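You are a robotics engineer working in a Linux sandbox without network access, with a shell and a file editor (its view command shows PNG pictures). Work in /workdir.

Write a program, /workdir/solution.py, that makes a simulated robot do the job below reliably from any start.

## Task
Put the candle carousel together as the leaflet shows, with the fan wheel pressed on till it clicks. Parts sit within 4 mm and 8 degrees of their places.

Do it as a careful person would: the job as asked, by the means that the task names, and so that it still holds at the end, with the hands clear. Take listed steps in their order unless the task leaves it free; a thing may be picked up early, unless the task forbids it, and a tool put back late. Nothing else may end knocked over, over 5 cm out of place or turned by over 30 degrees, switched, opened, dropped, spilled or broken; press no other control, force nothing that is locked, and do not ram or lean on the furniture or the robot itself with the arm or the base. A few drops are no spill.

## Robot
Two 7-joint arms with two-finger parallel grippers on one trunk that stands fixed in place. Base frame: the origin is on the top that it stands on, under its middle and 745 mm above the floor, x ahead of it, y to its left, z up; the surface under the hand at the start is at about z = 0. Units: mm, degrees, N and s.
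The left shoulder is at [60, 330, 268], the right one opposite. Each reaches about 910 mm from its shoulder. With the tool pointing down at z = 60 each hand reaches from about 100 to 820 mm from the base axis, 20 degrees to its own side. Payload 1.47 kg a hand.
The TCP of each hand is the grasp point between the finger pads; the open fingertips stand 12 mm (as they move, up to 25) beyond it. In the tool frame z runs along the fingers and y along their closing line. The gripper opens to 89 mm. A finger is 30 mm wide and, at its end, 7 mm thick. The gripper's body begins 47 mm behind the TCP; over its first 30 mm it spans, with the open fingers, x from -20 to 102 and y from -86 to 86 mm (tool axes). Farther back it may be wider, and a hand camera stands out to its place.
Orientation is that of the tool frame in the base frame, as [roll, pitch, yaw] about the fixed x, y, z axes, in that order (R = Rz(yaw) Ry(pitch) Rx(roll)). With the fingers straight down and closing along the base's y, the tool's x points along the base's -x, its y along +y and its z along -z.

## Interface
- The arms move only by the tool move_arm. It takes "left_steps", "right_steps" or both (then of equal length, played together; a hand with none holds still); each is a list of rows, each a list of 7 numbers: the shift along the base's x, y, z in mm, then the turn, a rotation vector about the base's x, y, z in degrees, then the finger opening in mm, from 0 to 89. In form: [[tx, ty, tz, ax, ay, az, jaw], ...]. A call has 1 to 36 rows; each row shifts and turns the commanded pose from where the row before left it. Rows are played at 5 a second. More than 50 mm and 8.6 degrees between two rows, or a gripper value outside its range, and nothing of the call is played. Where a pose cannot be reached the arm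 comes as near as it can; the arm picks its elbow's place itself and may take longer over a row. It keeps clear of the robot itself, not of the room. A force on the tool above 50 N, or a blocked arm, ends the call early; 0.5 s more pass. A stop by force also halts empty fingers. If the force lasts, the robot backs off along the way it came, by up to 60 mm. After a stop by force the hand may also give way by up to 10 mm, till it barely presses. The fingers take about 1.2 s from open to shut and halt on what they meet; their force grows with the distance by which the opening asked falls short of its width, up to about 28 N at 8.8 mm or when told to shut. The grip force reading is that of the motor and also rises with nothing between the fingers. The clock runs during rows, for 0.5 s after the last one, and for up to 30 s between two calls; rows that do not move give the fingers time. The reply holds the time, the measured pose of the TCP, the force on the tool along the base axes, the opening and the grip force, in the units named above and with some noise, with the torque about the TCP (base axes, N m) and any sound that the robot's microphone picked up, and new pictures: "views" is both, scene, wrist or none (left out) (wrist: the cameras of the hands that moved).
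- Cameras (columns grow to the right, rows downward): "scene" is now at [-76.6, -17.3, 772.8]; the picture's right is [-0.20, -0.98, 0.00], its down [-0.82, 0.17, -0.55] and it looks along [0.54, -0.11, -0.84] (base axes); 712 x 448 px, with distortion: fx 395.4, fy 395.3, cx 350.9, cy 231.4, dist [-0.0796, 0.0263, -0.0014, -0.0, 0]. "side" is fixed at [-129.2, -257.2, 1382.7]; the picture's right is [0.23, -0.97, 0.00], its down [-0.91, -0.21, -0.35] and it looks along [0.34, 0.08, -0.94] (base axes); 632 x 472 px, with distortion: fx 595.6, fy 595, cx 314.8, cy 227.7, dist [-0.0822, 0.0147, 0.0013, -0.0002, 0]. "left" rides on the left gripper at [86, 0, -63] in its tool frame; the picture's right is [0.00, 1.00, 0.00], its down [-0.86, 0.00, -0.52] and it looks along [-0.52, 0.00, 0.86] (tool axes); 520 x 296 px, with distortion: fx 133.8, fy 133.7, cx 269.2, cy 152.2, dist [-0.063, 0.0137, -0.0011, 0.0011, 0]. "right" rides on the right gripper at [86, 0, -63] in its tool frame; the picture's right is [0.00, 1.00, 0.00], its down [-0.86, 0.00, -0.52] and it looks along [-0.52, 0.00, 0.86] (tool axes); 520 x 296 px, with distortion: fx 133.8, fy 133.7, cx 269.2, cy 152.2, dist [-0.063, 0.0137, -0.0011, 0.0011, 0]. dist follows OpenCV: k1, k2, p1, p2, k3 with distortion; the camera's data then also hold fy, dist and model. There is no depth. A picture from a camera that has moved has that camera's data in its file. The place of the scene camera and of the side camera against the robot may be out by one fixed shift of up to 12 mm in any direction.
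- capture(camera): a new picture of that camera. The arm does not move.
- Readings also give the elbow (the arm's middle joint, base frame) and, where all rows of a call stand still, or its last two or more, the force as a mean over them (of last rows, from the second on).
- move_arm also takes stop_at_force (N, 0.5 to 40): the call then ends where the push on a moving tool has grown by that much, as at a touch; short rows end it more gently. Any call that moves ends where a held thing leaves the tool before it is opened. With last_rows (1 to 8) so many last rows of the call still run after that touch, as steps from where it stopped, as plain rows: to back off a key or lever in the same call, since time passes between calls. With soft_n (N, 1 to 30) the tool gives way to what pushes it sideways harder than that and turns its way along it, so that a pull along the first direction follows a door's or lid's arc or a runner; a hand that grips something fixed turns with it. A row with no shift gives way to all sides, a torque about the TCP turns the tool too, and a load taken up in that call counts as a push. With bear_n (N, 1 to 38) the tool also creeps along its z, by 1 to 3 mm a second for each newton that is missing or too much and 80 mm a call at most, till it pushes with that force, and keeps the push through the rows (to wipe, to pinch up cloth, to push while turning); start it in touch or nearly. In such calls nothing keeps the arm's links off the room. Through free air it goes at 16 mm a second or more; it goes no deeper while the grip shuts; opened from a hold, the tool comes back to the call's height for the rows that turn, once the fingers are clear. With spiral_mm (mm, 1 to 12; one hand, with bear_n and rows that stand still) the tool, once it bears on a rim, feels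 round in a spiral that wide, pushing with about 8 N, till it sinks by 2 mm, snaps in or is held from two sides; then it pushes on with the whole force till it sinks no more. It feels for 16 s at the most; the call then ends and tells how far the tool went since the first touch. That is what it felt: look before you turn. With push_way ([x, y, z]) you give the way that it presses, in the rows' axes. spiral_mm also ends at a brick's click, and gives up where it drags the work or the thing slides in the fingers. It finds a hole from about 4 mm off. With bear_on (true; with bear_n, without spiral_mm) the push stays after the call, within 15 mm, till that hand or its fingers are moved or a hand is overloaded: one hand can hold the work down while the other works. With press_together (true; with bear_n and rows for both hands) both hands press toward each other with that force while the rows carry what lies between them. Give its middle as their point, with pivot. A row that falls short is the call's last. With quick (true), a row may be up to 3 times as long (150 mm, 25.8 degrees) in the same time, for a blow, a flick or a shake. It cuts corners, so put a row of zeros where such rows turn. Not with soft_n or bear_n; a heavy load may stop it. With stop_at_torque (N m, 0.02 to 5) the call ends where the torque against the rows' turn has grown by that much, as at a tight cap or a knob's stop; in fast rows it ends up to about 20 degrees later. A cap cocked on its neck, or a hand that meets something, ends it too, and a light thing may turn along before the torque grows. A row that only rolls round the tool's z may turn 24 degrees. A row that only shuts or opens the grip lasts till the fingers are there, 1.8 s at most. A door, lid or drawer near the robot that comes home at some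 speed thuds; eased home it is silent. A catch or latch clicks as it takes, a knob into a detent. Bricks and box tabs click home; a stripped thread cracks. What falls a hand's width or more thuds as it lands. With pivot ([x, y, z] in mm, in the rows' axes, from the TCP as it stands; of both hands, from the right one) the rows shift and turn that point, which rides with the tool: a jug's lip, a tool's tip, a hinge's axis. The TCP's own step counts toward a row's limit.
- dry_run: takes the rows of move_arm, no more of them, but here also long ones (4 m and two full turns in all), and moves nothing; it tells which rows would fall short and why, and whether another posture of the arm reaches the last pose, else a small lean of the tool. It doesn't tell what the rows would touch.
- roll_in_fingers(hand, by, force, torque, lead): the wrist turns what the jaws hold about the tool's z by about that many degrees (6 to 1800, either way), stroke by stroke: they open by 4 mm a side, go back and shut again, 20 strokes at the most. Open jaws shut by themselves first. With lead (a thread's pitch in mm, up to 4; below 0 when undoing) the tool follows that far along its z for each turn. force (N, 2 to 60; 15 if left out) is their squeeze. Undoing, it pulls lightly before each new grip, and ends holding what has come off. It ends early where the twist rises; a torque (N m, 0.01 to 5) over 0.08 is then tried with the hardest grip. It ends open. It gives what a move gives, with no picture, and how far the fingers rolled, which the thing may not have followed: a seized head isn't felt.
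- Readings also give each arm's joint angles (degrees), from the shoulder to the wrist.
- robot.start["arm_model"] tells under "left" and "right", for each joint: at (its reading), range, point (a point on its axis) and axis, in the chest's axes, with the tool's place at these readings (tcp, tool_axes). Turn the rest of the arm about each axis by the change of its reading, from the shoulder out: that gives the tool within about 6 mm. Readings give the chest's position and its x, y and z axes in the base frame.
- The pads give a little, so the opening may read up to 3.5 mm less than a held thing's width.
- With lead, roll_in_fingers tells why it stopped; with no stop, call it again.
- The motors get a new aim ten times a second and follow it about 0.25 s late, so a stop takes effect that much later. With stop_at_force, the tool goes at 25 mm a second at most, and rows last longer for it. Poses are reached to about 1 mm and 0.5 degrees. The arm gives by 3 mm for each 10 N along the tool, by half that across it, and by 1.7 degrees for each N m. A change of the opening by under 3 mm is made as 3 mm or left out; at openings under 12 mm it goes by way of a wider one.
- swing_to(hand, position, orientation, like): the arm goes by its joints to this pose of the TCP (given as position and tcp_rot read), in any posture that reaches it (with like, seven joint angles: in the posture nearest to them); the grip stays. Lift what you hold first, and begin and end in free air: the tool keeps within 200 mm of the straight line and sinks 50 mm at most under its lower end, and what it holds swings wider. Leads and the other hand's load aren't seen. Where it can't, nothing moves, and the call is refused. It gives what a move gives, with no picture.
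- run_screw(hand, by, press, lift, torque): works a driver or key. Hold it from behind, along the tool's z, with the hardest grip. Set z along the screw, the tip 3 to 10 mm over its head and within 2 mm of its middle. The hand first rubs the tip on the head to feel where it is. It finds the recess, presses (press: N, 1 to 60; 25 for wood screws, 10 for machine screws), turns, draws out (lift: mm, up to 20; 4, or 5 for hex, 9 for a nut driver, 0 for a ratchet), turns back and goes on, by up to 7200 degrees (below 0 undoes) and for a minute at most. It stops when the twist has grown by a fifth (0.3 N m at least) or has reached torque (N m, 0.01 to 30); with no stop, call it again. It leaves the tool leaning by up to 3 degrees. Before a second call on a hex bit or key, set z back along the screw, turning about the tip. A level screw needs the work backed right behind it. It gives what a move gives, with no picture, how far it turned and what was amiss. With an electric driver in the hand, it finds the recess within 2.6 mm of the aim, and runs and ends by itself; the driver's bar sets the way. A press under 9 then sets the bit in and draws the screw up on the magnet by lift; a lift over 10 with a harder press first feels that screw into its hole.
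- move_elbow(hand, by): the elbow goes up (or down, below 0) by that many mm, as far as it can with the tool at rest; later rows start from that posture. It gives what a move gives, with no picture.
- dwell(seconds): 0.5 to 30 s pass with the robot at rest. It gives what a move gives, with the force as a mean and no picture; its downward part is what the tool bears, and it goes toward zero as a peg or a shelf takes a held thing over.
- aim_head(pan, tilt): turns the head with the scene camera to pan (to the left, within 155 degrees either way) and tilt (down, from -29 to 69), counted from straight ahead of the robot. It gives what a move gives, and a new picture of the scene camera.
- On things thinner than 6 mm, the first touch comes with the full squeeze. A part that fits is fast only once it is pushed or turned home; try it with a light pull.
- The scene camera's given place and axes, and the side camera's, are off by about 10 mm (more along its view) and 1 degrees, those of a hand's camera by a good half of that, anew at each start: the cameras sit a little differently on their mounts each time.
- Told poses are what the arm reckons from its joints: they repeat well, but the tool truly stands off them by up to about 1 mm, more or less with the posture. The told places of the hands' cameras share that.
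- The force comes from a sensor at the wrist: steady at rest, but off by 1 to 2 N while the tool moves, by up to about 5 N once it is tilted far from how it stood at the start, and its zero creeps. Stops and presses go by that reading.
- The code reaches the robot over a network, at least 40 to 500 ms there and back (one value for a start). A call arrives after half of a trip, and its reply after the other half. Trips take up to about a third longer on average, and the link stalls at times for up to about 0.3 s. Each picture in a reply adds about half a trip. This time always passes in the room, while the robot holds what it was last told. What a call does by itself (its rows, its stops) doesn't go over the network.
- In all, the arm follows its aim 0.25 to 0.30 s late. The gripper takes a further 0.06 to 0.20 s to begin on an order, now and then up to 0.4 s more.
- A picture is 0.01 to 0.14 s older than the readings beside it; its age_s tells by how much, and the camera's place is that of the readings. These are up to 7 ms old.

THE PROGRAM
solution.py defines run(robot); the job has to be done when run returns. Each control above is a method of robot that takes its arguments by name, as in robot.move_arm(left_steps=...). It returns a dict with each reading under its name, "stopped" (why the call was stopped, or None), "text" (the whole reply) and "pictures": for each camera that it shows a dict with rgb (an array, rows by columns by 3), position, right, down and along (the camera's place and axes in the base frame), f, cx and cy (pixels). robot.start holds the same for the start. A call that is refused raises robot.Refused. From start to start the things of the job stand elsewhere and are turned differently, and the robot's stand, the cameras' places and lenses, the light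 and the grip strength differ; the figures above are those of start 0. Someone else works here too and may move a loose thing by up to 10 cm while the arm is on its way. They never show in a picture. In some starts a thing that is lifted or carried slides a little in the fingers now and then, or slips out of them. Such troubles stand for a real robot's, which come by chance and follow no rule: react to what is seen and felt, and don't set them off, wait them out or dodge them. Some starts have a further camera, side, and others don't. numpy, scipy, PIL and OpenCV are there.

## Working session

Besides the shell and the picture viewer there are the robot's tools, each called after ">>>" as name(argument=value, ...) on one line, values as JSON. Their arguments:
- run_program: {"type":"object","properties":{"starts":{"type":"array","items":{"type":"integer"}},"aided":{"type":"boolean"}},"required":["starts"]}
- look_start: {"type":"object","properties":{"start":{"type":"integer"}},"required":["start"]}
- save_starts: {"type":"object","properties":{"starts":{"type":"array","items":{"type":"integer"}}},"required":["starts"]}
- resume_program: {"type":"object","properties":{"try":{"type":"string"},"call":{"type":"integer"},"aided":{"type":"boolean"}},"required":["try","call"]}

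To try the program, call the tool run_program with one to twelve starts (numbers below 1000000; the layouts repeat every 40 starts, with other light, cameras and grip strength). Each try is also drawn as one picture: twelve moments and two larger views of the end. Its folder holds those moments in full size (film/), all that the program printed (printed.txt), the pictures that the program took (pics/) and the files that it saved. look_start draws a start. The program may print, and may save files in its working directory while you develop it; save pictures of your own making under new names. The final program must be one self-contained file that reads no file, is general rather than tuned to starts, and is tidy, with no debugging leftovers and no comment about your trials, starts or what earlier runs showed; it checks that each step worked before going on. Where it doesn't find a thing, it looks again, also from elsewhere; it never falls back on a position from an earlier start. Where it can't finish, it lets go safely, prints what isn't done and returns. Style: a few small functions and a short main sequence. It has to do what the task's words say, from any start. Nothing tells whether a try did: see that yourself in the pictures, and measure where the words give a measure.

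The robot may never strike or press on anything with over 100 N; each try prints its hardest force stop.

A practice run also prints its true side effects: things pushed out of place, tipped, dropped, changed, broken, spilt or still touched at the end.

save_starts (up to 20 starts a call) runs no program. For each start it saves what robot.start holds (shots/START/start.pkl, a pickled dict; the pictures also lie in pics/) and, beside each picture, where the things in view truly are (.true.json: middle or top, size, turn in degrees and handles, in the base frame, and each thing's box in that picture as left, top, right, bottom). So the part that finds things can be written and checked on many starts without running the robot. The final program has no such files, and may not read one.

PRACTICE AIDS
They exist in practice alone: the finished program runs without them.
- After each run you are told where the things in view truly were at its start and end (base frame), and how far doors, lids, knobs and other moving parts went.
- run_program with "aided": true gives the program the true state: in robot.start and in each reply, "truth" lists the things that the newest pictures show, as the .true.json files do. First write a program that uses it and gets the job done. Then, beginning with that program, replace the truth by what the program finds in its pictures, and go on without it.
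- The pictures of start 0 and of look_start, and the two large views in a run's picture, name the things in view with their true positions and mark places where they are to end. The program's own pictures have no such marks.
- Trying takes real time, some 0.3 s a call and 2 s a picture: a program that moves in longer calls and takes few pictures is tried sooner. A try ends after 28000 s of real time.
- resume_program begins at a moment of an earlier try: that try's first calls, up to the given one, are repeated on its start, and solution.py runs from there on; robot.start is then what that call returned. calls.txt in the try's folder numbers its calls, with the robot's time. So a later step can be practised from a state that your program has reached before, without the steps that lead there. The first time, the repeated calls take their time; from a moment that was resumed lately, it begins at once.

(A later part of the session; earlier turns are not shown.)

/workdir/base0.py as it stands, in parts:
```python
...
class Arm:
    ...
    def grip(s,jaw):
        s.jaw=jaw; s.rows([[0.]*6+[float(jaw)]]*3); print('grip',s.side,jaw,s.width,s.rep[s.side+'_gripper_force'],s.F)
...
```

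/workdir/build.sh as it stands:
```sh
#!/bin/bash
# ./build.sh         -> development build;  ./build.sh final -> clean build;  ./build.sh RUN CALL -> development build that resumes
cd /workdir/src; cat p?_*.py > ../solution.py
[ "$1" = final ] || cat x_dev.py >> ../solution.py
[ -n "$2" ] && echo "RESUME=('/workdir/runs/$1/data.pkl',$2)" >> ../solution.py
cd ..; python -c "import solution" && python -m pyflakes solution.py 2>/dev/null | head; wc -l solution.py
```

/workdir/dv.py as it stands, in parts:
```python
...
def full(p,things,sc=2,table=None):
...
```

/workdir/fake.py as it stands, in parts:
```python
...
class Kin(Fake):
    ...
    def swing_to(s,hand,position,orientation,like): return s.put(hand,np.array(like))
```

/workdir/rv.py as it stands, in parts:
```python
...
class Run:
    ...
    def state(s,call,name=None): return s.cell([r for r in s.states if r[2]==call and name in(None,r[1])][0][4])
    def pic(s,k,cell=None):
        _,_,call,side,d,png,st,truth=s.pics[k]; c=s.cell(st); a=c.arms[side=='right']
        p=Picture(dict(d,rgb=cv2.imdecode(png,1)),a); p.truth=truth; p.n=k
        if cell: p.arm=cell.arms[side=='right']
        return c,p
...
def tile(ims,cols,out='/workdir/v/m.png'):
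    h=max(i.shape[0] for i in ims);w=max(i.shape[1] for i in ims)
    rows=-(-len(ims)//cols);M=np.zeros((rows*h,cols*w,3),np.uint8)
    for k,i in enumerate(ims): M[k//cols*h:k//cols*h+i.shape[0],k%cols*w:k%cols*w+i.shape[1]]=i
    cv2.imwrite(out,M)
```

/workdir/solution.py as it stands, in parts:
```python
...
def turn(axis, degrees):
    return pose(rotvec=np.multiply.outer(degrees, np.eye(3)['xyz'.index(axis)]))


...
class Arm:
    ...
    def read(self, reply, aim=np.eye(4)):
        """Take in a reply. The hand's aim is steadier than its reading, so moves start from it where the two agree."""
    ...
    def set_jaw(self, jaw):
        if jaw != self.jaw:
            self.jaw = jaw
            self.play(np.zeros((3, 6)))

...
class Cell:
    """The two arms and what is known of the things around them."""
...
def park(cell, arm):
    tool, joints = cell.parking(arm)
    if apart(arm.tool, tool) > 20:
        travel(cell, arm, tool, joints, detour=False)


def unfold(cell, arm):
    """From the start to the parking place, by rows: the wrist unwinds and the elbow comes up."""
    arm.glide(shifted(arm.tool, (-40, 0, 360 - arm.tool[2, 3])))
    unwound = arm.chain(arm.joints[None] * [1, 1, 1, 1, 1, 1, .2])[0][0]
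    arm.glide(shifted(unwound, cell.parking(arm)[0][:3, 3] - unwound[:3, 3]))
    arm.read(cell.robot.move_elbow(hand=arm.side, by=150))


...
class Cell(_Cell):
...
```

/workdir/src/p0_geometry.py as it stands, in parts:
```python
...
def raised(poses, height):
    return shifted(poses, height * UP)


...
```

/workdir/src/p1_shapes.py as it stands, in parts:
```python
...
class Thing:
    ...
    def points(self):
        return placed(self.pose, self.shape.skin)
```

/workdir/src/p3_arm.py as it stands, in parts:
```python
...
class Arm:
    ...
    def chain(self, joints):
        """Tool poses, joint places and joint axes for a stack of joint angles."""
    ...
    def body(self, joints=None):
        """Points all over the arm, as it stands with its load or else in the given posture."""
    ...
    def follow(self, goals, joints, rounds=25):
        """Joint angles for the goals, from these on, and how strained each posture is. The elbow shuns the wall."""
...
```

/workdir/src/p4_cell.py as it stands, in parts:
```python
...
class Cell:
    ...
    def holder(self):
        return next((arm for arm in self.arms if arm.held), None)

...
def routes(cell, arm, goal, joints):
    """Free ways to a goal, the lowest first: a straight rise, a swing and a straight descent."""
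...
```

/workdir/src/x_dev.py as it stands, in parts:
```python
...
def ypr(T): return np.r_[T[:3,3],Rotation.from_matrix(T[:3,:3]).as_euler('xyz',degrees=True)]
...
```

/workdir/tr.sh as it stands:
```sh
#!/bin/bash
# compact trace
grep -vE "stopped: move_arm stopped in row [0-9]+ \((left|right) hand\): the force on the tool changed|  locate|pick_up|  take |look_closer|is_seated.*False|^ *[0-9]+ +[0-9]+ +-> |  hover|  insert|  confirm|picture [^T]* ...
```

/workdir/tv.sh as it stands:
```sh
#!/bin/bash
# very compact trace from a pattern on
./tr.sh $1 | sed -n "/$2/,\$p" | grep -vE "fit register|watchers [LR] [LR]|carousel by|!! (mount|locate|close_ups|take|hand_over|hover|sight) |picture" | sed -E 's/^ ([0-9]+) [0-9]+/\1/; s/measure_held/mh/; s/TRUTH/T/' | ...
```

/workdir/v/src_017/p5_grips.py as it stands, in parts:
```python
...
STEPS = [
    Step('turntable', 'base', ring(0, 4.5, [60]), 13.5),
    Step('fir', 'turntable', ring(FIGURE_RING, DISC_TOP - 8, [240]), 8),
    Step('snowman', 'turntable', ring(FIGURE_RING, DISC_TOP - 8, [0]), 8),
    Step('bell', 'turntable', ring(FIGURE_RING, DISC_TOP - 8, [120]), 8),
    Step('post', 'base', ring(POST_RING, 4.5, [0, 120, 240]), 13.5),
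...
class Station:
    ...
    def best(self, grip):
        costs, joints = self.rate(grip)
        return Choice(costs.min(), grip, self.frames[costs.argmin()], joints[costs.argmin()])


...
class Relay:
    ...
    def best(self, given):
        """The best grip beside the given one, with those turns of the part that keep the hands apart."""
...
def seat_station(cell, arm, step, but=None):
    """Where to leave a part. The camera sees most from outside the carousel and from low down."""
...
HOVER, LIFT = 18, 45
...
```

```bash
cd /workdir && export OMP_NUM_THREADS=1; cat > t.py <<'E'
from rv import *
R=Run('021_start6')
for call in (814,856):
    c=R.state(call); arm=c.holder(); step=STEPS[8]
    choice = seat_station(c, arm, step, arm.held).best(arm.grip)
    goal=raised(choice.frame@arm.grip.tool, step.depth+HOVER)
    print(call,arm.joints,choice.cost,choice.joints)
    for k,(top,post) in enumerate(routes(c,arm,goal,choice.joints)):
        if k>2: break
        print(' top',ypr(top),post)
        q0=arm.follow(top[None],arm.joints[None])[0][0]
        ps=np.linspace(q0, post, int(abs(post - q0)[:6].max() / 50) + 2)
        for q,T in zip(ps,arm.chain(ps)[0]): print('    ',q,ypr(T))
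E
python t.py
```

```text
814 [  45.1   38.1   -2.9   72.2 -125.2  -44.     0.9] 1.7904174139364406 [ 55.4  -7.4  -0.  128.6  -0.1  58.9 -37.8]
 top [ 405.7 -241.1  264.8 -130.6    8.9  174. ] [ 55.4 -10.3   0.  120.4  -0.1  70.  -37.8]
     [  43.7   37.8   -0.    69.1 -130.2  -44.9    5.9] [ 405.7 -241.1  264.8 -130.6    8.9  174. ]
     [ 47.6  21.8  -0.   86.2 -86.9  -6.6  -8.7] [ 478.2 -282.1  420.6 -107.5    3.3 -145.6]
     [ 51.5   5.7  -0.  103.3 -43.5  31.7 -23.2] [ 500.3 -152.4  389.7 -130.    -7.  -107.7]
     [ 55.4 -10.3   0.  120.4  -0.1  70.  -37.8] [ 300.2  -18.5  274.1 -179.9    0.1  -93.3]
 top [ 374.  -141.8  264.8 -130.6    8.9  174. ] [ 52.9 -15.5  -0.1 125.3  -0.2  70.2 -40.4]
     [  35.6   18.     0.   103.5 -116.7  -43.1  -17.4] [ 374.  -141.8  264.8 -130.6    8.9  174. ]
     [ 41.4   6.8  -0.  110.8 -77.9  -5.3 -25.1] [ 482.3 -170.5  370.4 -116.7    9.2 -141.8]
     [ 47.1  -4.3  -0.1 118.  -39.   32.5 -32.7] [ 487.5  -67.   348.4 -136.2   -0.7 -107.2]
     [ 52.9 -15.5  -0.1 125.3  -0.2  70.2 -40.4] [ 300.1   14.1  274.1 -179.9    0.1  -93.3]
 top [ 405.7 -241.1  309.8 -130.6    8.9  174. ] [ 55.4 -10.9   0.  113.5  -0.1  77.4 -37.8]
     [  44.6   38.6   -0.    59.1 -136.7  -50.7   15.8] [ 405.7 -241.1  309.8 -130.6    8.9  174. ]
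     [ 48.2  22.1  -0.   77.2 -91.2  -8.   -2. ] [ 471.2 -294.8  500.4  -99.4    1.9 -146.7]
     [ 51.8   5.6  -0.   95.4 -45.7  34.7 -19.9] [ 513.6 -157.2  464.6 -123.9  -10.9 -105.5]
     [ 55.4 -10.9   0.  113.5  -0.1  77.4 -37.8] [ 300.2  -18.5  319.1 -179.9    0.1  -93.3]
856 [ 30.   -9.6   4.4 109.2 -84.7 -27.2 -18.8] 1.7904174139364406 [ 55.4  -7.4  -0.  128.6  -0.1  58.9 -37.8]
 top [ 401.6 -124.9  568.5  -96.6   10.3 -152.6] [ 55.4 -10.3   0.  120.4  -0.1  70.  -37.8]
     [ 34.9  -9.6   0.  109.1 -85.6 -26.4 -18.5] [ 401.6 -124.9  568.5  -96.6   10.3 -152.6]
     [ 45.2 -10.    0.  114.7 -42.9  21.8 -28.1] [ 490.8  -83.5  472.8 -120.6  -10.7 -111.9]
     [ 55.4 -10.3   0.  120.4  -0.1  70.  -37.8] [ 300.2  -18.5  274.1 -179.9    0.1  -93.3]
 top [ 371.1  -60.4  568.5  -96.6   10.3 -152.6] [ 52.9 -15.5  -0.1 125.3  -0.2  70.2 -40.4]
     [ 28.  -20.9  -0.  118.6 -90.  -33.2 -14.6] [ 371.1  -60.4  568.5  -96.6   10.3 -152.6]
     [ 36.3 -19.1  -0.  120.9 -60.1   1.3 -23.2] [ 471.7  -47.8  551.6 -102.5   -6.3 -123.7]
     [ 44.6 -17.3  -0.1 123.1 -30.1  35.8 -31.8] [ 466.7  -12.3  409.2 -136.   -10.6  -99.2]
     [ 52.9 -15.5  -0.1 125.3  -0.2  70.2 -40.4] [ 300.1   14.1  274.1 -179.9    0.1  -93.3]
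 top [ 401.6 -124.9  568.5  -96.6   10.3 -152.6] [ 55.4 -10.9   0.  113.5  -0.1  77.4 -37.8]
     [ 34.9  -9.6   0.  109.1 -85.6 -26.4 -18.5] [ 401.6 -124.9  568.5  -96.6   10.3 -152.6]
     [ 41.7 -10.1   0.  110.6 -57.1   8.2 -24.9] [ 489.8  -99.1  553.9 -105.    -6.2 -123. ]
     [ 48.6 -10.5   0.  112.1 -28.6  42.8 -31.4] [ 468.9  -53.3  429.5 -138.   -10.2  -98.9]
     [ 55.4 -10.9   0.  113.5  -0.1  77.4 -37.8] [ 300.2  -18.5  319.1 -179.9    0.1  -93.3]
```

```bash
cd /workdir && cat > src/x_swing.py <<'E'


def _run(robot):
    cell = Cell(robot)
    for arm in cell.arms: unfold(cell, arm)
    for arm in cell.arms: park(cell, arm)
    arm = cell.arms[0]
    def sw(q):
        q=np.array(q,float); tool=arm.chain(q[None])[0][0]
        angles = Rotation.from_matrix((tool @ turn('x', .02))[:3, :3]).as_euler('xyz', degrees=True)
        try:
            arm.read(robot.r.swing_to(hand='left', position=tool[:3,3].tolist(), orientation=angles.tolist(), like=q.tolist())); res = 'ok'
        except robot.Refused as e: res = str(e)
        print(q,res[:12],arm.joints)
    home=[30,-9.6,4.4,109.2,-84.7,-27.2,-18.8]
    for jaw in (89,0):
      arm.set_jaw(jaw)
      for q in ([45.2,-10,0,114.7,-42.9,21.8,-28.1],[41.7,-10.1,0,110.6,-57.1,8.2,-24.9],[52.9,-15.5,-0.1,115.3,-0.2,70.2,-40.4]):
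        sw(home); sw(q)
    sw([20,-30,0,120,-30,70,-20]); sw([17,-14,-2,132,82,93,-86]); sw([23,10,-3,114,125,105,-71]); sw([23,10,-3,114,110,90,-71]); sw([23,10,-3,114,125,105,0]); sw([23,10,-3,114,125,105,-71])
E
./build.sh >/dev/null; cat src/x_swing.py >> solution.py
```

```text
(no output)
```

>>> run_program(starts=[6])

```text
start 6: the program ran to its end; ended at 58 s after 25 calls; force stops 0; side effects: none; picture: runs/023_start6/film.png
truly, at the start (base frame, mm): carousel base middle [299.0, -57.0, 9.0], turned 87.0 degrees; red turntable middle [470.0, 130.0, 87.0], turned -90.0 degrees; wooden fir middle [451.0, 42.0, 31.0], turned 45.0 degrees; wooden snowman middle [247.0, 179.0, 28.0], turned -49.0 degrees; wooden bell middle [453.0, 376.0, 25.0], turned -31.0 degrees; turned post middle [500.0, 225.0, 71.0], turned -90.0 degrees; red candle middle [368.0, 105.0, 41.0], turned -90.0 degrees; turned post middle [470.0, 280.0, 71.0], turned -90.0 degrees; red candle middle [368.0, 165.0, 41.0], turned -90.0 degrees; turned post middle [435.0, 225.0, 71.0], turned -90.0 degrees; red candle middle [368.0, 225.0, 41.0], turned -90.0 degrees; green crown piece middle [347.0, -253.0, 31.0], turned -30.0 degrees; fan vane middle [452.0, -515.0, 9.0], turned 174.0 degrees; fan vane middle [213.0, -441.0, 9.0], turned 108.0 degrees; fan vane middle [388.0, -402.0, 29.0], turned 90.0 degrees; fan vane middle [432.0, -402.0, 29.0], turned 90.0 degrees
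truly, at the end (base frame, mm): carousel base middle [299.0, -57.0, 9.0], turned 87.0 degrees; red turntable middle [470.0, 130.0, 87.0], turned -90.0 degrees; wooden fir middle [451.0, 42.0, 31.0], turned 45.0 degrees; wooden snowman middle [247.0, 179.0, 28.0], turned -49.0 degrees; wooden bell middle [453.0, 376.0, 25.0], turned -31.0 degrees; turned post middle [500.0, 225.0, 71.0], turned -90.0 degrees; red candle middle [368.0, 105.0, 41.0], turned -90.0 degrees; turned post middle [470.0, 280.0, 71.0], turned -90.0 degrees; red candle middle [368.0, 165.0, 41.0], turned -90.0 degrees; turned post middle [435.0, 225.0, 71.0], turned -90.0 degrees; red candle middle [368.0, 225.0, 41.0], turned -90.0 degrees; green crown piece middle [347.0, -253.0, 31.0], turned -30.0 degrees; fan vane middle [452.0, -515.0, 9.0], turned 174.0 degrees; fan vane middle [213.0, -441.0, 9.0], turned 108.0 degrees; fan vane middle [388.0, -402.0, 29.0], turned 90.0 degrees; fan vane middle [432.0, -402.0, 29.0], turned 90.0 degrees
[ 30.   -9.6   4.4 109.2 -84.7 -27.2 -18.8] ok [ 29.9  -9.7   4.6 109.9 -83.  -27.1 -20.4]
[ 45.2 -10.    0.  114.7 -42.9  21.8 -28.1] ok [ 41.  -10.1   3.7 115.2 -42.1  20.7 -28.4]
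[ 30.   -9.6   4.4 109.2 -84.7 -27.2 -18.8] ok [ 31.1  -9.5   3.5 109.1 -85.1 -27.2 -18.4]
[ 41.7 -10.1   0.  110.6 -57.1   8.2 -24.9] ok [ 38.5 -10.1   2.8 110.9 -55.6   7.4 -26.1]
[ 30.   -9.6   4.4 109.2 -84.7 -27.2 -18.8] ok [ 29.7  -9.6   4.8 109.3 -84.4 -27.1 -19.2]
[ 52.9 -15.5  -0.1 115.3  -0.2  70.2 -40.4] ok [ 50.3 -15.6   2.3 115.4   0.4  70.  -40.9]
[ 30.   -9.6   4.4 109.2 -84.7 -27.2 -18.8] ok [ 33.6  -9.6   1.3 109.6 -84.2 -26.6 -19.7]
[ 45.2 -10.    0.  114.7 -42.9  21.8 -28.1] ok [ 44.1 -10.    1.  114.9 -43.3  21.5 -27.7]
[ 30.   -9.6   4.4 109.2 -84.7 -27.2 -18.8] ok [ 29.9  -9.8   4.7 109.7 -83.5 -26.9 -19.9]
[ 41.7 -10.1   0.  110.6 -57.1   8.2 -24.9] ok [ 38.8 -10.1   2.6 110.8 -55.9   7.7 -25.6]
[ 30.   -9.6   4.4 109.2 -84.7 -27.2 -18.8] ok [ 29.7  -9.6   4.7 108.9 -85.4 -27.1 -18.1]
[ 52.9 -15.5  -0.1 115.3  -0.2  70.2 -40.4] ok [ 50.  -15.7   2.4 115.6   0.8  69.9 -41.2]
[ 20. -30.   0. 120. -30.  70. -20.] ok [ 19.4 -29.8   0.6 119.8 -29.7  70.  -20.2]
[ 17. -14.  -2. 132.  82.  93. -86.] ok [ 17.2 -14.   -2.  131.9  81.9  92.8 -85.8]
[ 23.  10.  -3. 114. 125. 105. -71.] ok [ 20.4   9.9  -0.2 114.  124.6 104.5 -71.2]
[ 23.  10.  -3. 114. 110.  90. -71.] ok [ 21.7  10.2  -1.6 114.  110.   90.1 -71.3]
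[ 23.  10.  -3. 114. 125. 105.   0.] ok [ 21.7   9.9  -1.7 114.  124.6 104.7   0.2]
[ 23.  10.  -3. 114. 125. 105. -71.] ok [ 23.3  10.2  -3.4 113.8 124.8 105.2 -71. ]
calls 7 pics 0 real 20 cpu 0 built -1
```

```bash
cd /workdir && for s in 7 9; do echo "=== $s"; ./tv.sh 021_start$s "mount vane" | grep -v REFUSED | head -110; done
```

```text
=== 7
497 mount vane
503 seen vane[422. -530.8 17.2 0. 0. 82.1] s0.81
503 plan -> cost 2.9 w10 tip[19. 0. 14.5] z[0. 0. -1.] lean 0 R
507 fit take [0.1 0.8 0. 0. 0. 0.4] 0.55
510 hold R w10.0 [0.8 0.2 0. 0. 0. 0.4] 
519 hold R w10.0 [0.5 0.2 1. 0. 0.5 0. ] 
mh0.21 10.99 525 hold R w10.0 [-0.6 0.5 0.5 0. 0.2 0.1] 
mh0.23 10.54 10.51 10.64 10.51 10.54 5.98 10.54 550 hold R w10.0 [-0.9 0.1 1.5 0. 0.2 0. ] 
mh0.25 8.74 9.40 9.14 9.41 8.90 8.81 8.91 9.51 8.94 9.41 9.44 9.64 9.42 3.36 602 seen vane[280.2 -106.7 169.4 0. 0. -151.9] s
602 SEATED
602 mount vane
609 seen vane[325.8 -499. 17.7 0. 0. 89.9] s0.72
609 plan -> cost 3.1 w10 tip[19. 0. 14.5] z[0. 0. -1.] lean 0 R
613 fit take [-0.2 0.1 0. 0. 0. 0.1] 0.63
616 hold R w10.0 [0.1 0.2 0. 0. 0. 0.1] T [0.9 0.3 1.8] tilt 0/0
627 hold R w10.0 [0.5 0.6 0.3 0. 0.3 0. ] T [0.1 0.1 2.3] tilt 0/0
mh0.27 1.42 634 seen vane[297.9 -117.1 169.4 0. 0. -92. ] s0.61
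634 SEATED
634 mount vane
647 seen vane[533.2 -478.9 4.7 -78.1 -3.9 44.8] s0.73
647 plan -> cost 5.9 w12 tip[49.9 6.8 16. ] z[-0.2 1. 0. ] lean 7 R
649 !! travel no free way for the right hand
649 !! travel no free way for the right hand
649 mount vane
657 seen vane[508.2 -526.7 3.7 -76.8 -4. -28.5] s0.82
657 plan -> cost 5.1 w2 tip[84.5 -2.6 14.5] z[0.2 0.9 0.5] lean 31 R
662 fit take [-0.6 0.2 0. 0. 0. 0.3] 0.64
665 hold R w1.6 [-0.5 0.2 0.9 -14.8 0.2 -2.4] 
666 hand_over R vane
668 stopped: swing_to stopped (right hand): the held thing left the tool; the commanded pose is now the measured one
668 !! travel stopped (right hand): the held thing left the tool; the commanded pose is now the measured one
668 mount vane
668 hand_over R vane
mh0.07 670 put_down R
677 mount vane
687 seen vane[284.9 -535.3 3.3 -76.2 -3.7 -74. ] s0.69
687 plan -> cost 5.1 w2 tip[80. -2.6 14.5] z[0. 0.9 0.5] lean 29 R
693 fit take [0.8 1.9 0. 0. 0. 0.4] 0.61
696 hold R w1.6 [-1.6 -1.5 0.2 -15. 0.2 0.3] T [3.5 0.9 -1.3] tilt 88/91
697 hand_over R vane
702 hold R w1.6 [-0. 0.7 0. 0. 0. 0. ] T [3.1 0.2 -1.8] tilt 63/66
710 !! travel the left hand was held up: None
710 put_down R
718 mount vane
726 seen vane[130. -517.6 23.3 168.8 0. -15.3] s0.60
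726 plan -> cost 7.6 w10 tip[46. 0. 20.] z[0. 0. 1.] lean 4 R
731 fit take [-0.2 0.7 0. 0. 0. 0.3] 0.50
734 hold R w13.9 [0. 1.5 0.1 15. 0.1 0.2] T [1.4 2.4 -1.6] tilt 177/176
735 hand_over R vane
mh0.08 739 put_down R
749 mount vane
758 find vane vane-> vane[534. -463.7 4.7 -77.7 -3.6 59.6] s0.82
758 seen vane[534. -463.7 4.7 -77.7 -3.6 59.6] s0.82
758 plan -> cost 5.9 w12 tip[49.9 6.8 16. ] z[-0.2 1. 0. ] lean 7 R
763 fit take [0.3 0. 0. 0. 0. 0.1] 0.66
766 hold R w13.2 [0. 0.3 0.8 14.7 0.1 2.8] T [0.5 -1. 0.7] tilt 92/93
767 hand_over R vane
772 hold R w13.2 [0.5 0.2 0. 0. 0. 0. ] T [0.6 -1.6 0.2] tilt 52/52
mh0.44 776 fit take [-1.1 0.3 0.3 -2.8 0.2 -2. ] 0.53
779 hold L w10.0 [0.6 0.8 0.5 2.4 0.6 2.4] T [-0. 0. 0.5] tilt 52/55
790 hold L w10.0 [0.1 0.3 -1. 0. 0.2 0. ] T [-0. 0.3 0.9] tilt 2/0
mh0.27 11.48 796 hold L w10.0 [-0.5 0.6 0.1 0. 0.1 0. ] T [0.5 0.4 1.6] tilt 2/0
mh0.27 1.75 803 seen vane[298.7 -75.4 168.4 0. 0. 88. ] s0.55
803 SEATED
803 mount vane
812 find vane finial-> 
825 find vane vane-> vane[327. -655. 6.1 -91.4 -6.8 93.2] s0.62
825 seen vane[327. -655. 6.1 -91.4 -6.8 93.2] s0.62
825 plan -> cost 4.4 w2 tip[85. -2.6 14.5] z[0. 0.9 0.5] lean 15 R
829 fit take [-0.3 0.2 0. 0. 0. 0.8] 0.49
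832 hold R w1.6 [-0.2 0.6 0.6 15.1 0.2 0.7] T [0.9 -1.7 -1.4] tilt 104/106
833 hand_over R vane
842 hold R w1.6 [-0. 0.3 0. 0. 0. 0. ] T [1.5 0.5 1. ] tilt 58/60
mh0.39 846 fit take [-1.3 1.1 0.3 -1. -1.2 -2.3] 0.49
849 hold L w10.3 [1.6 0.5 0.4 0.6 1.3 2.4] T [-0.1 0.6 0.4] tilt 58/60
864 hold L w10.0 [-1.8 0.3 0.1 0. 0.3 0.1] T [1.5 1. 0.7] tilt 2/0
mh0.35 1.08 870 seen vane[280.9 -85.4 168.8 0. 0. 149.1] s0.65
870 SEATED
870 mount vane
878 find vane vane-> vane[266.2 385.1 23.5 170.5 0.1 -127.7] s0.71
878 seen vane[266.2 385.1 23.5 170.5 0.1 -127.7] s0.71
878 !! plan_pick there is no room to grip the vane
878 mount vane
885 seen vane[266.3 384.3 24.2 171.1 0.7 -128.2] s0.71
885 !! plan_pick there is no room to grip the vane
885 mount vane
893 seen vane[266.5 384.8 23.9 171. 0.6 -128.3] s0.73
893 !! plan_pick there is no room to grip the vane
893 mount vane
901 seen vane[265.8 385.3 23. 171.1 0. -127.6] s0.74
901 !! plan_pick there is no room to grip the vane
901 mount vane
909 seen vane[266.4 385. 24. 171. 0.7 -128.3] s0.72
909 !! plan_pick there is no room to grip the vane
909 mount vane
917 seen vane[266.5 384.5 24.1 171.1 0.7 -128.3] s0.76
917 !! plan_pick there is no room to grip the vane
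917 mount vane
925 seen vane[266.8 384.6 24.3 170.6 1. -128.3] s0.77
925 !! plan_pick there is no room to grip the vane
925 mount vane
933 seen vane[266.1 384.5 23.7 171. 0.6 -128.3] s0.79
933 !! plan_pick there is no room to grip the vane
933 mount vane
941 seen vane[266.3 385.2 23.4 170.9 0.4 -128. ] s0.75
941 !! plan_pick there is no room to grip the vane
941 mount vane
949 seen vane[266.3 384.5 24. 170.7 0.9 -128.4] s0.72
949 !! plan_pick there is no room to grip the vane
949 mount vane
=== 9
693 mount vane
698 seen vane[201.2 -450.1 17.5 0. 0. 89.9] s0.91
698 plan -> cost 5.4 w10 tip[19. 0. 16.5] z[0. 0. -1.] lean 15 R
702 fit take [0.2 0. 0. 0. 0. 0. ] 0.71
705 hold R w10.4 [-0. 0.6 0.1 -15. 0. 0.1] T [-0. 0.5 0.6] tilt 7/15
714 hold R w10.4 [0.7 0.2 0.3 0.1 0.1 0.1] T [-0.4 0.1 1.6] tilt 5/0
mh0.42 1.18 721 seen vane[259.5 -72.7 165.4 0. 0. -154.3] s0.46
721 mount vane
730 seen vane[265.1 -70.4 169.3 0. 0. -153.8] s0.55
730 SEATED
730 mount vane
737 seen vane[376.2 -449.6 17.7 0. 0. 89.9] s0.97
737 plan -> cost 2.8 w10 tip[19. 0. 14.5] z[0. 0. -1.] lean 0 R
741 fit take [0.3 0.2 0. 0. 0. 0.3] 0.73
744 hold R w10.0 [0.2 0.3 0. 0. 0. 0.3] 
753 hold R w10.0 [0.4 0.6 0.6 0. 0.2 0.1] 
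mh0.37 0.74 759 seen vane[280.7 -82. 169.2 0. 0. -94.3] s0.60
759 SEATED
759 mount vane
768 seen vane[288.1 -450. 17.7 0. 0. 89.7] s0.88
768 plan -> cost 3.6 w10 tip[19. 0. 14.5] z[0. 0. -1.] lean 0 R
772 fit take [0. 0.2 0. 0. 0. 0. ] 0.73
775 hold R w10.0 [-0.2 0. 0. 0. 0. 0. ] T [0.2 0.4 1.7] tilt 2/0
783 hold R w10.0 [-0.1 0.5 0.4 0. 0.1 0. ] T [0.8 1.4 1.2] tilt 2/0
mh0.40 1.18 789 seen vane[265.8 -50.3 168.8 0. 0. 146. ] s0.56
789 SEATED
789 mount vane
798 seen vane[489.2 -379.8 3.8 -75.8 -4.3 -115.4] s0.89
798 plan -> cost 6.0 w12 tip[49.9 6.8 16. ] z[-0.2 1. 0. ] lean 6 R
803 fit take [-0.3 0. 0. 0. 0. 0.5] 0.67
807 hold R w13.2 [-0. 0.4 0.7 14.8 0.1 2.1] 
808 hand_over R vane
811 hold R w12.8 [0.1 0. 0. 0. 0. 0. ] 
mh0.48 817 fit take [0.7 0.8 -1.4 1.8 -2.3 -2.5] 0.51
820 hold L w10.0 [-0.4 1.7 0.6 0. 0.4 3.8] 
830 hold L w10.0 [0.2 0.3 0.5 0. 0.3 0. ] 
mh0.46 0.25 836 seen vane[301.3 -52.9 168.5 0. 0. 25.9] s0.56
836 SEATED
836 mount vane
839 !! travel no free way for the right hand
839 !! travel no free way for the right hand
846 !! travel no free way for the right hand
846 !! travel no free way for the right hand
849 seen vane[132. -507.4 5.1 -77.6 -3.2 79.1] s0.77
849 plan -> cost 6.5 w2 tip[80. -2.6 14.5] z[0. 0.9 0.5] lean 28 R
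854 fit take [-0. 0.2 0. 0. 0. 0. ] 0.48
857 hold R w1.6 [0.2 0.3 0.7 15. 0.1 0. ] T [-0.1 1.8 0.1] tilt 89/93
858 hand_over R vane
860 !! travel no free way for the right hand
860 !! travel no free way for the right hand
860 mount vane
860 hand_over R vane
861 !! travel no free way for the right hand
861 !! travel no free way for the right hand
861 put_down R
868 mount vane
877 seen vane[298. -479.4 4. -76.7 -3.7 -118.1] s0.85
877 plan -> cost 6.3 w2 tip[90.4 -1.8 15. ] z[-0.2 0.9 0.5] lean 29 R
880 !! travel no free way for the right hand
880 !! travel no free way for the right hand
880 mount vane
886 find vane vane-> vane[407.9 416. 18.4 125.7 0.1 -164.9] s0.84
886 seen vane[407.9 416. 18.4 125.7 0.1 -164.9] s0.84
886 !! plan_pick there is no room to grip the vane
886 mount vane
896 seen vane[298.2 -479.9 4.3 -76.8 -3.9 -118.2] s0.78
896 plan -> cost 6.3 w2 tip[90.4 -1.8 15. ] z[-0.2 0.9 0.5] lean 29 R
899 !! travel no free way for the right hand
899 !! travel no free way for the right hand
899 mount vane
907 seen vane[407.5 416.1 18.5 129.2 0.2 -165.1] s0.81
907 !! plan_pick there is no room to grip the vane
907 mount vane
917 seen vane[298.1 -479.6 4. -76.6 -3.8 -118.1] s0.78
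917 plan -> cost 6.3 w2 tip[90.4 -1.8 15. ] z[-0.2 0.9 0.5] lean 29 R
920 !! travel no free way for the right hand
920 !! travel no free way for the right hand
920 mount vane
928 seen vane[407.7 415.9 18.3 125.9 0.1 -164.9] s0.83
928 !! plan_pick there is no room to grip the vane
928 mount vane
938 seen vane[298.2 -479.4 4.3 -76.6 -3.9 -118.1] s0.82
938 plan -> cost 6.3 w2 tip[90.4 -1.8 15. ] z[-0.2 0.9 0.5] lean 29 R
941 !! travel no free way for the right hand
941 !! travel no free way for the right hand
941 mount vane
949 seen vane[407.5 415.7 19. 125.9 0.6 -164.9] s0.83
949 !! plan_pick there is no room to grip the vane
949 mount vane
959 seen vane[298. -479.7 4.2 -77.4 -3.6 -118. ] s0.82
959 plan -> cost 6.0 w2 tip[85.5 -2.6 14.5] z[-0.2 0.9 0.5] lean 28 R
962 !! travel no free way for the right hand
962 !! travel no free way for the right hand
962 mount vane
970 seen vane[407.5 415.6 18.3 126.2 0.4 -165.1] s0.81
970 !! plan_pick there is no room to grip the vane
970 mount vane
980 seen vane[298. -479.5 4. -76.9 -4. -118. ] s0.82
980 plan -> cost 6.3 w2 tip[90.4 -1.8 15. ] z[-0.2 0.9 0.5] lean 29 R
983 !! travel no free way for the right hand
983 !! travel no free way for the right hand
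983 mount vane
991 seen vane[407.3 415.7 18.3 125.7 0.4 -165. ] s0.77
991 !! plan_pick there is no room to grip the vane
991 mount vane
1001 1642 seen vane[298.2 -479.8 4.9 -79.1 -3.5 -118.3] s0.71
1001 1649 plan -> cost 6.0 w2 tip[85.5 -2.6 14.5] z[-0.2 0.9 0.5] lean 27 R
1007 1655 fit take [1.1 0.3 0. 0. 0. 0.4] 0.66
1010 1658 hold R w1.6 [-0.9 -1. 0.3 -14.8 0.2 2.3] T [1. 0.5 -2.5] tilt 91/94
1011 1660 hand_over R vane
```

```bash
cd /workdir && export OMP_NUM_THREADS=1; cat >> rv.py <<'E'
def plan_view(c,extra=(),scale=.55,arms=True):
    im=np.full((int(900*scale),int(1500*scale),3),255,np.uint8)
    def px(P): return np.c_[(750-P[:,1])*scale,(800-P[:,0])*scale].astype(int)
    def dots(P,col):
        q=px(P); ok=(q>=0).all(1)&(q[:,0]<im.shape[1])&(q[:,1]<im.shape[0]); im[q[ok,1],q[ok,0]]=col
    cv2.rectangle(im,tuple(px(c.high[None])[0].tolist()),tuple(px(c.low[None])[0].tolist()),(0,0,0))
    for t in c.fixed: dots(t.points(),(170,170,170))
    for t in c.built: dots(t.points(),(0,150,0))
    for t in c.loose: dots(t.points(),(0,0,255))
    for a in c.arms if arms else (): dots(a.body(),(255,100,0))
    for P in extra: dots(P,(255,0,255))
    return im
E
cat > t.py <<'E'
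from rv import *
ims=[]
for name,call in (('021_start7',878),('021_start9',886),('021_start9',836),('021_start9',860)):
    R=Run(name); st=[r for r in R.states if r[2]>=call][0]; c=R.cell(st[4]); print(name,st[1:4],c.low,c.high,[show for show in [(t.kind,ypr(t.pose)) for t in c.loose]],[(ypr(a.tool),a.joints) for a in c.arms])
    ims.append(plan_view(c))
tile(ims,2)
ims=[]
for name,call in (('021_start7',878),('021_start9',886)):
    R=Run(name)
    for k in [k for k,r in R.pics.items() if r[2]<=call][-2:]:
        c,p=R.pic(k); ims.append(cv2.resize(p.rgb[::-1,::-1,::-1],None,fx=1.5,fy=1.5))
tile(ims,2,'v/m2.png')
E
python t.py
```

```text
021_start7 ('pick_up', 878, 165) [-900. -740.   -6.] [ 695.  520. 2000.] [('finial', array([164.2,  76.6,   1.8,  -1.6,  -5.4, 156.3])), ('vane', array([ 266.2,  385.1,   23.5,  170.5,    0.1, -127.7]))] [(array([ 230.1,  319.8,  126.2, -179.8,   30. ,  -96.3]), array([ 26.1, -52.1,  13.5, 175.7, -16.9,  70.5, -55.4])), (array([ 269.8, -540.4,  400.2, -179.9,    0. ,    0. ]), array([-44.3, -32.7,  -0.6, 118.2,  -0.2,  94.6, -44.8]))]
021_start9 ('pick_up', 886, 195) [-900. -690.   -6.] [ 645.  570. 2000.] [('finial', array([274.2, 339.3,   1. ,   0.9,  -3.2,  68.5])), ('vane', array([ 298. , -479.4,    4. ,  -76.7,   -3.7, -118.1])), ('vane', array([ 407.9,  416. ,   18.4,  125.7,    0.1, -164.9]))] [(array([ 336.1,  434.8,  123.3, -179.8,   30.2,  156.9]), array([-31.9, -36.7,   0.1, 173.3,  47.1,  34.4,  87.6])), (array([ 270.6, -490.1,  400.6, -179.9,    0. ,    0.1]), array([-37.6, -38.7,   0.2, 121.9,   0.2,  96.9, -37.5]))]
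021_start9 ('mount', 836, 188) [-900. -690.   -6.] [ 645.  570. 2000.] [('finial', array([274.2, 339.3,   1. ,   0.9,  -3.2,  68.5])), ('vane', array([ 130.8, -507.6,    3.1,  -78. ,   -4.5,   78.5])), ('vane', array([ 296.6, -480.1,    4. ,  -79.5,   -2.3, -117.9]))] [(array([ 309.8,  -49.8,  250.4,  179.7,   -0.5, -154. ]), array([ 53.8,  -3.4,   2.6, 116.9,   0.6,  66.8, -97.9])), (array([ 427.9, -188.5,  312.4, -179.9,   60. ,  -60.9]), array([-11.5,   3.6,   4.5, 112.1,  46. , 104. ,  48.8]))]
021_start9 ('mount', 860, 191) [-900. -690.   -6.] [ 645.  570. 2000.] [('finial', array([274.2, 339.3,   1. ,   0.9,  -3.2,  68.5])), ('vane', array([ 296.6, -480.1,    4. ,  -79.5,   -2.3, -117.9])), ('vane', array([ 351. , -474.7,  381.1, -120.9,    0.3,  179.7]))] [(array([269.4, 370. , 400. , 179.7,  -0.1,  -0.1]), array([-10. , -48.1,  -0.5, 126.7,  -0.1, 101.4, -10.5])), (array([ 270.4, -490.3,  400.3, -179.8,   -0.1,    0. ]), array([-37.7, -38.7,   0.1, 121.9,   0.3,  96.8, -37.6]))]
```

View /workdir/v/m.png

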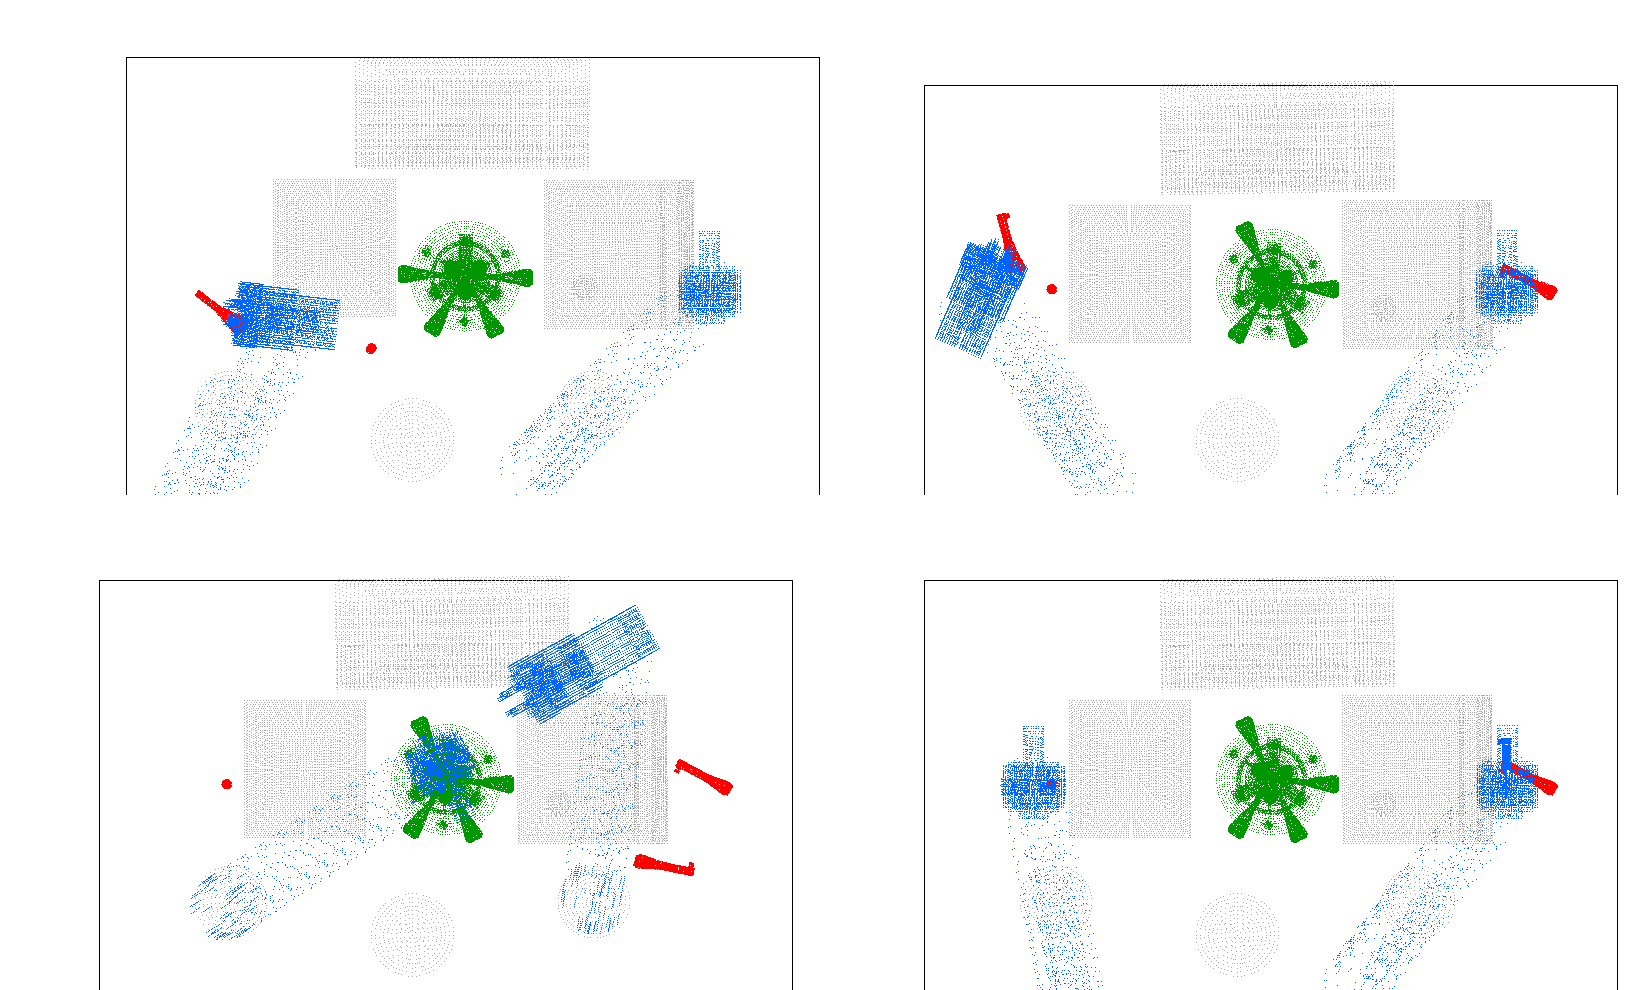

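View /workdir/v/m2.png

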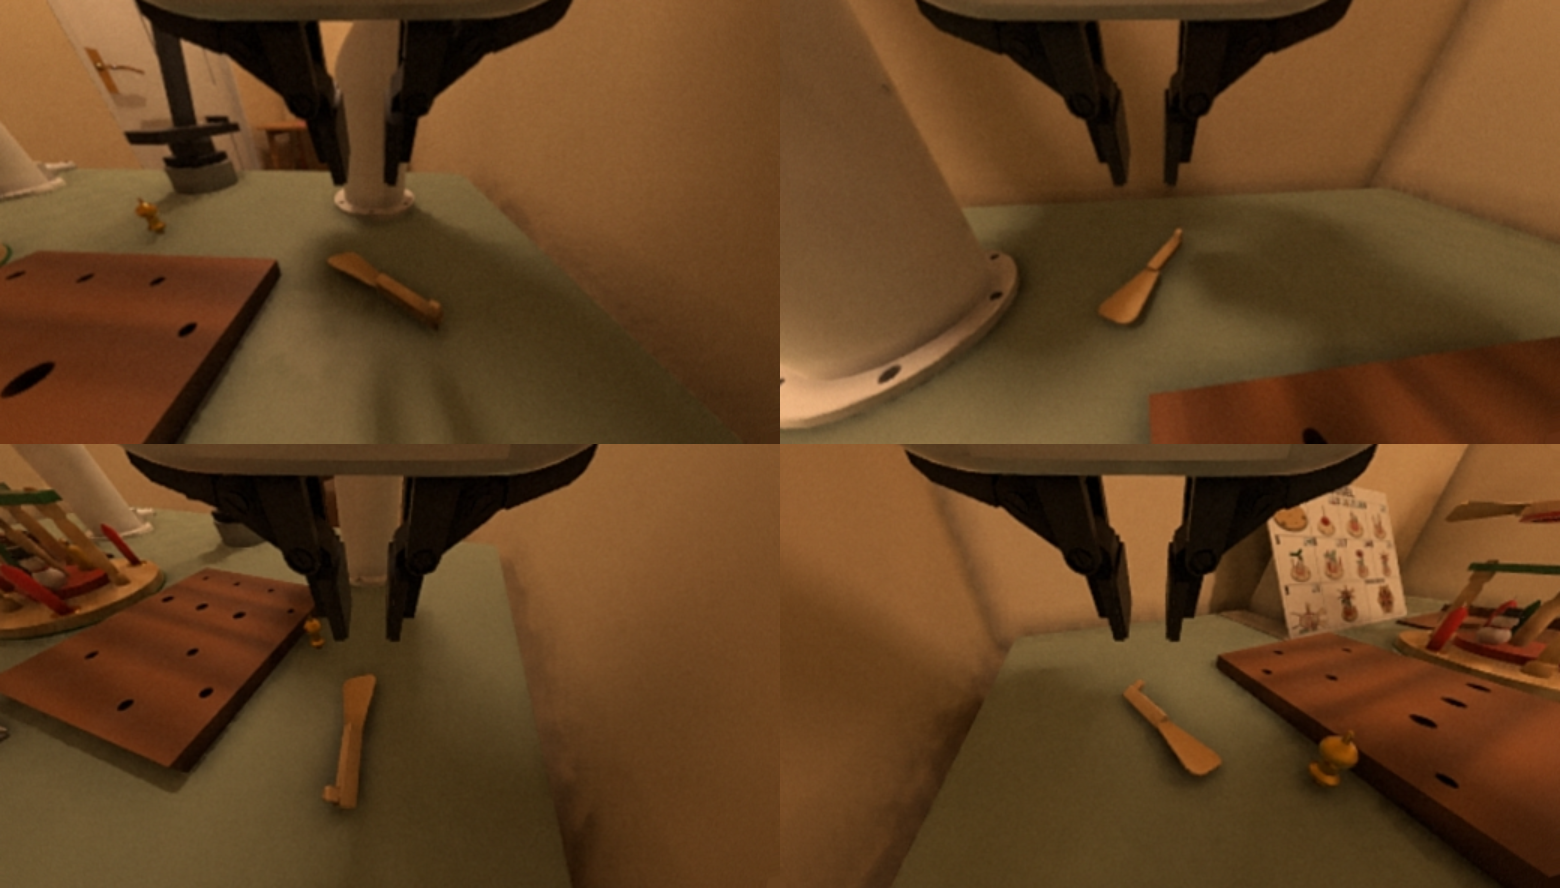

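```bash
cd /workdir && export OMP_NUM_THREADS=1; grep -n -B6 -A3 "forearm" runs/021_start5/trace.txt | cut -c1-220 | head -50; ls v/*.pkl
```

```text
44-  78  190   is_seated turntable[220.9 111.4   4.1  22.7   0.5 -91.3] s0.62 turntable -> False
45-  78  190   pick_up turntable[220.9 111.4   4.1  22.7   0.5 -91.3] s0.62 turntable
46-  78  194     plan_pick turntable[220.9 111.4   4.1  22.7   0.5 -91.3] s0.62 turntable -> cost 3.1 w8 tip[ -2.6  -0.  110.2] z[-0.2 -0.  -1. ] lean 15 L
47-  78  194     take L turntable[220.9 111.4   4.1  22.7   0.5 -91.3] s0.62 cost 3.1 w8 tip[ -2.6  -0.  110.2] z[-0.2 -0.  -1. ] lean 15
48-  82  197       picture 23 L [151.6 119.2 206.5 169.4  -9.8  28.5] 
49-  82  197       fit take [ 0.   0.1 -0.1  0.   0.   0.6] 0.59
50:  84  199       stopped: move_arm stopped in row 2 (left hand): the arm was blocked (forearm on something outside); the commanded pose is now the measured one
51:  85  200       stopped: move_arm stopped in row 3 (left hand): the arm was blocked (forearm on something outside); the commanded pose is now the measured one
52-  85  200       !! take the fingers missed the turntable: they stood at 22 mm
53-  85  200     !! pick_up the fingers missed the turntable: they stood at 22 mm
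54-  85  200   !! mount the fingers missed the turntable: they stood at 22 mm
--
63-  92  208   is_seated turntable[220.9 111.6   4.1  22.7   0.7 -91.4] s0.58 turntable -> False
64-  92  208   pick_up turntable[220.9 111.6   4.1  22.7   0.7 -91.4] s0.58 turntable
65-  92  208     plan_pick turntable[220.9 111.6   4.1  22.7   0.7 -91.4] s0.58 turntable -> cost 3.1 w8 tip[ -2.6  -0.  110.2] z[-0.2 -0.  -1. ] lean 15 L
66-  92  208     take L turntable[220.9 111.6   4.1  22.7   0.7 -91.4] s0.58 cost 3.1 w8 tip[ -2.6  -0.  110.2] z[-0.2 -0.  -1. ] lean 15
67-  95  212       picture 26 L [151.4 119.1 207.2 169.4  -9.9  28.5] 
68-  95  212       fit take [ 0.  -0.2 -0.1  0.   0.1  0.4] 0.57
69:  97  213       stopped: move_arm stopped in row 2 (left hand): the arm was blocked (forearm on something outside); the commanded pose is now the measured one
70:  98  214       stopped: move_arm stopped in row 3 (left hand): the arm was blocked (forearm on something outside); the commanded pose is now the measured one
71-  98  214       !! take the fingers missed the turntable: they stood at 22 mm
72-  98  214     !! pick_up the fingers missed the turntable: they stood at 22 mm
73-  98  214   !! mount the fingers missed the turntable: they stood at 22 mm
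--
82- 105  221   is_seated turntable[220.8 111.6   3.6  22.6   0.6 -91.3] s0.62 turntable -> False
83- 105  221   pick_up turntable[220.8 111.6   3.6  22.6   0.6 -91.3] s0.62 turntable
84- 105  223     plan_pick turntable[220.8 111.6   3.6  22.6   0.6 -91.3] s0.62 turntable -> cost 3.1 w8 tip[ -2.6  -0.  110.2] z[-0.2 -0.  -1. ] lean 15 L
85- 105  223     take L turntable[220.8 111.6   3.6  22.6   0.6 -91.3] s0.62 cost 3.1 w8 tip[ -2.6  -0.  110.2] z[-0.2 -0.  -1. ] lean 15
86- 108  227       picture 29 L [151.7 119.4 206.3 169.3  -9.8  28.7] 
87- 108  227       fit take [ 0.  -0.2 -0.1  0.   0.   0.5] 0.60
88: 110  228       stopped: move_arm stopped in row 2 (left hand): the arm was blocked (forearm on something outside); the commanded pose is now the measured one
89: 111  228       stopped: move_arm stopped in row 3 (left hand): the arm was blocked (forearm on something outside); the commanded pose is now the measured one
90- 111  228       !! take the fingers missed the turntable: they stood at 22 mm
91- 111  228     !! pick_up the fingers missed the turntable: they stood at 22 mm
92- 111  228   !! mount the fingers missed the turntable: they stood at 22 mm
v/cal.pkl
v/col.pkl
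v/th1.pkl
v/th10.pkl
v/th11.pkl
v/th15.pkl
v/th16.pkl
v/th19.pkl
v/th28.pkl
v/th33.pkl
v/th35.pkl
v/th5.pkl
```

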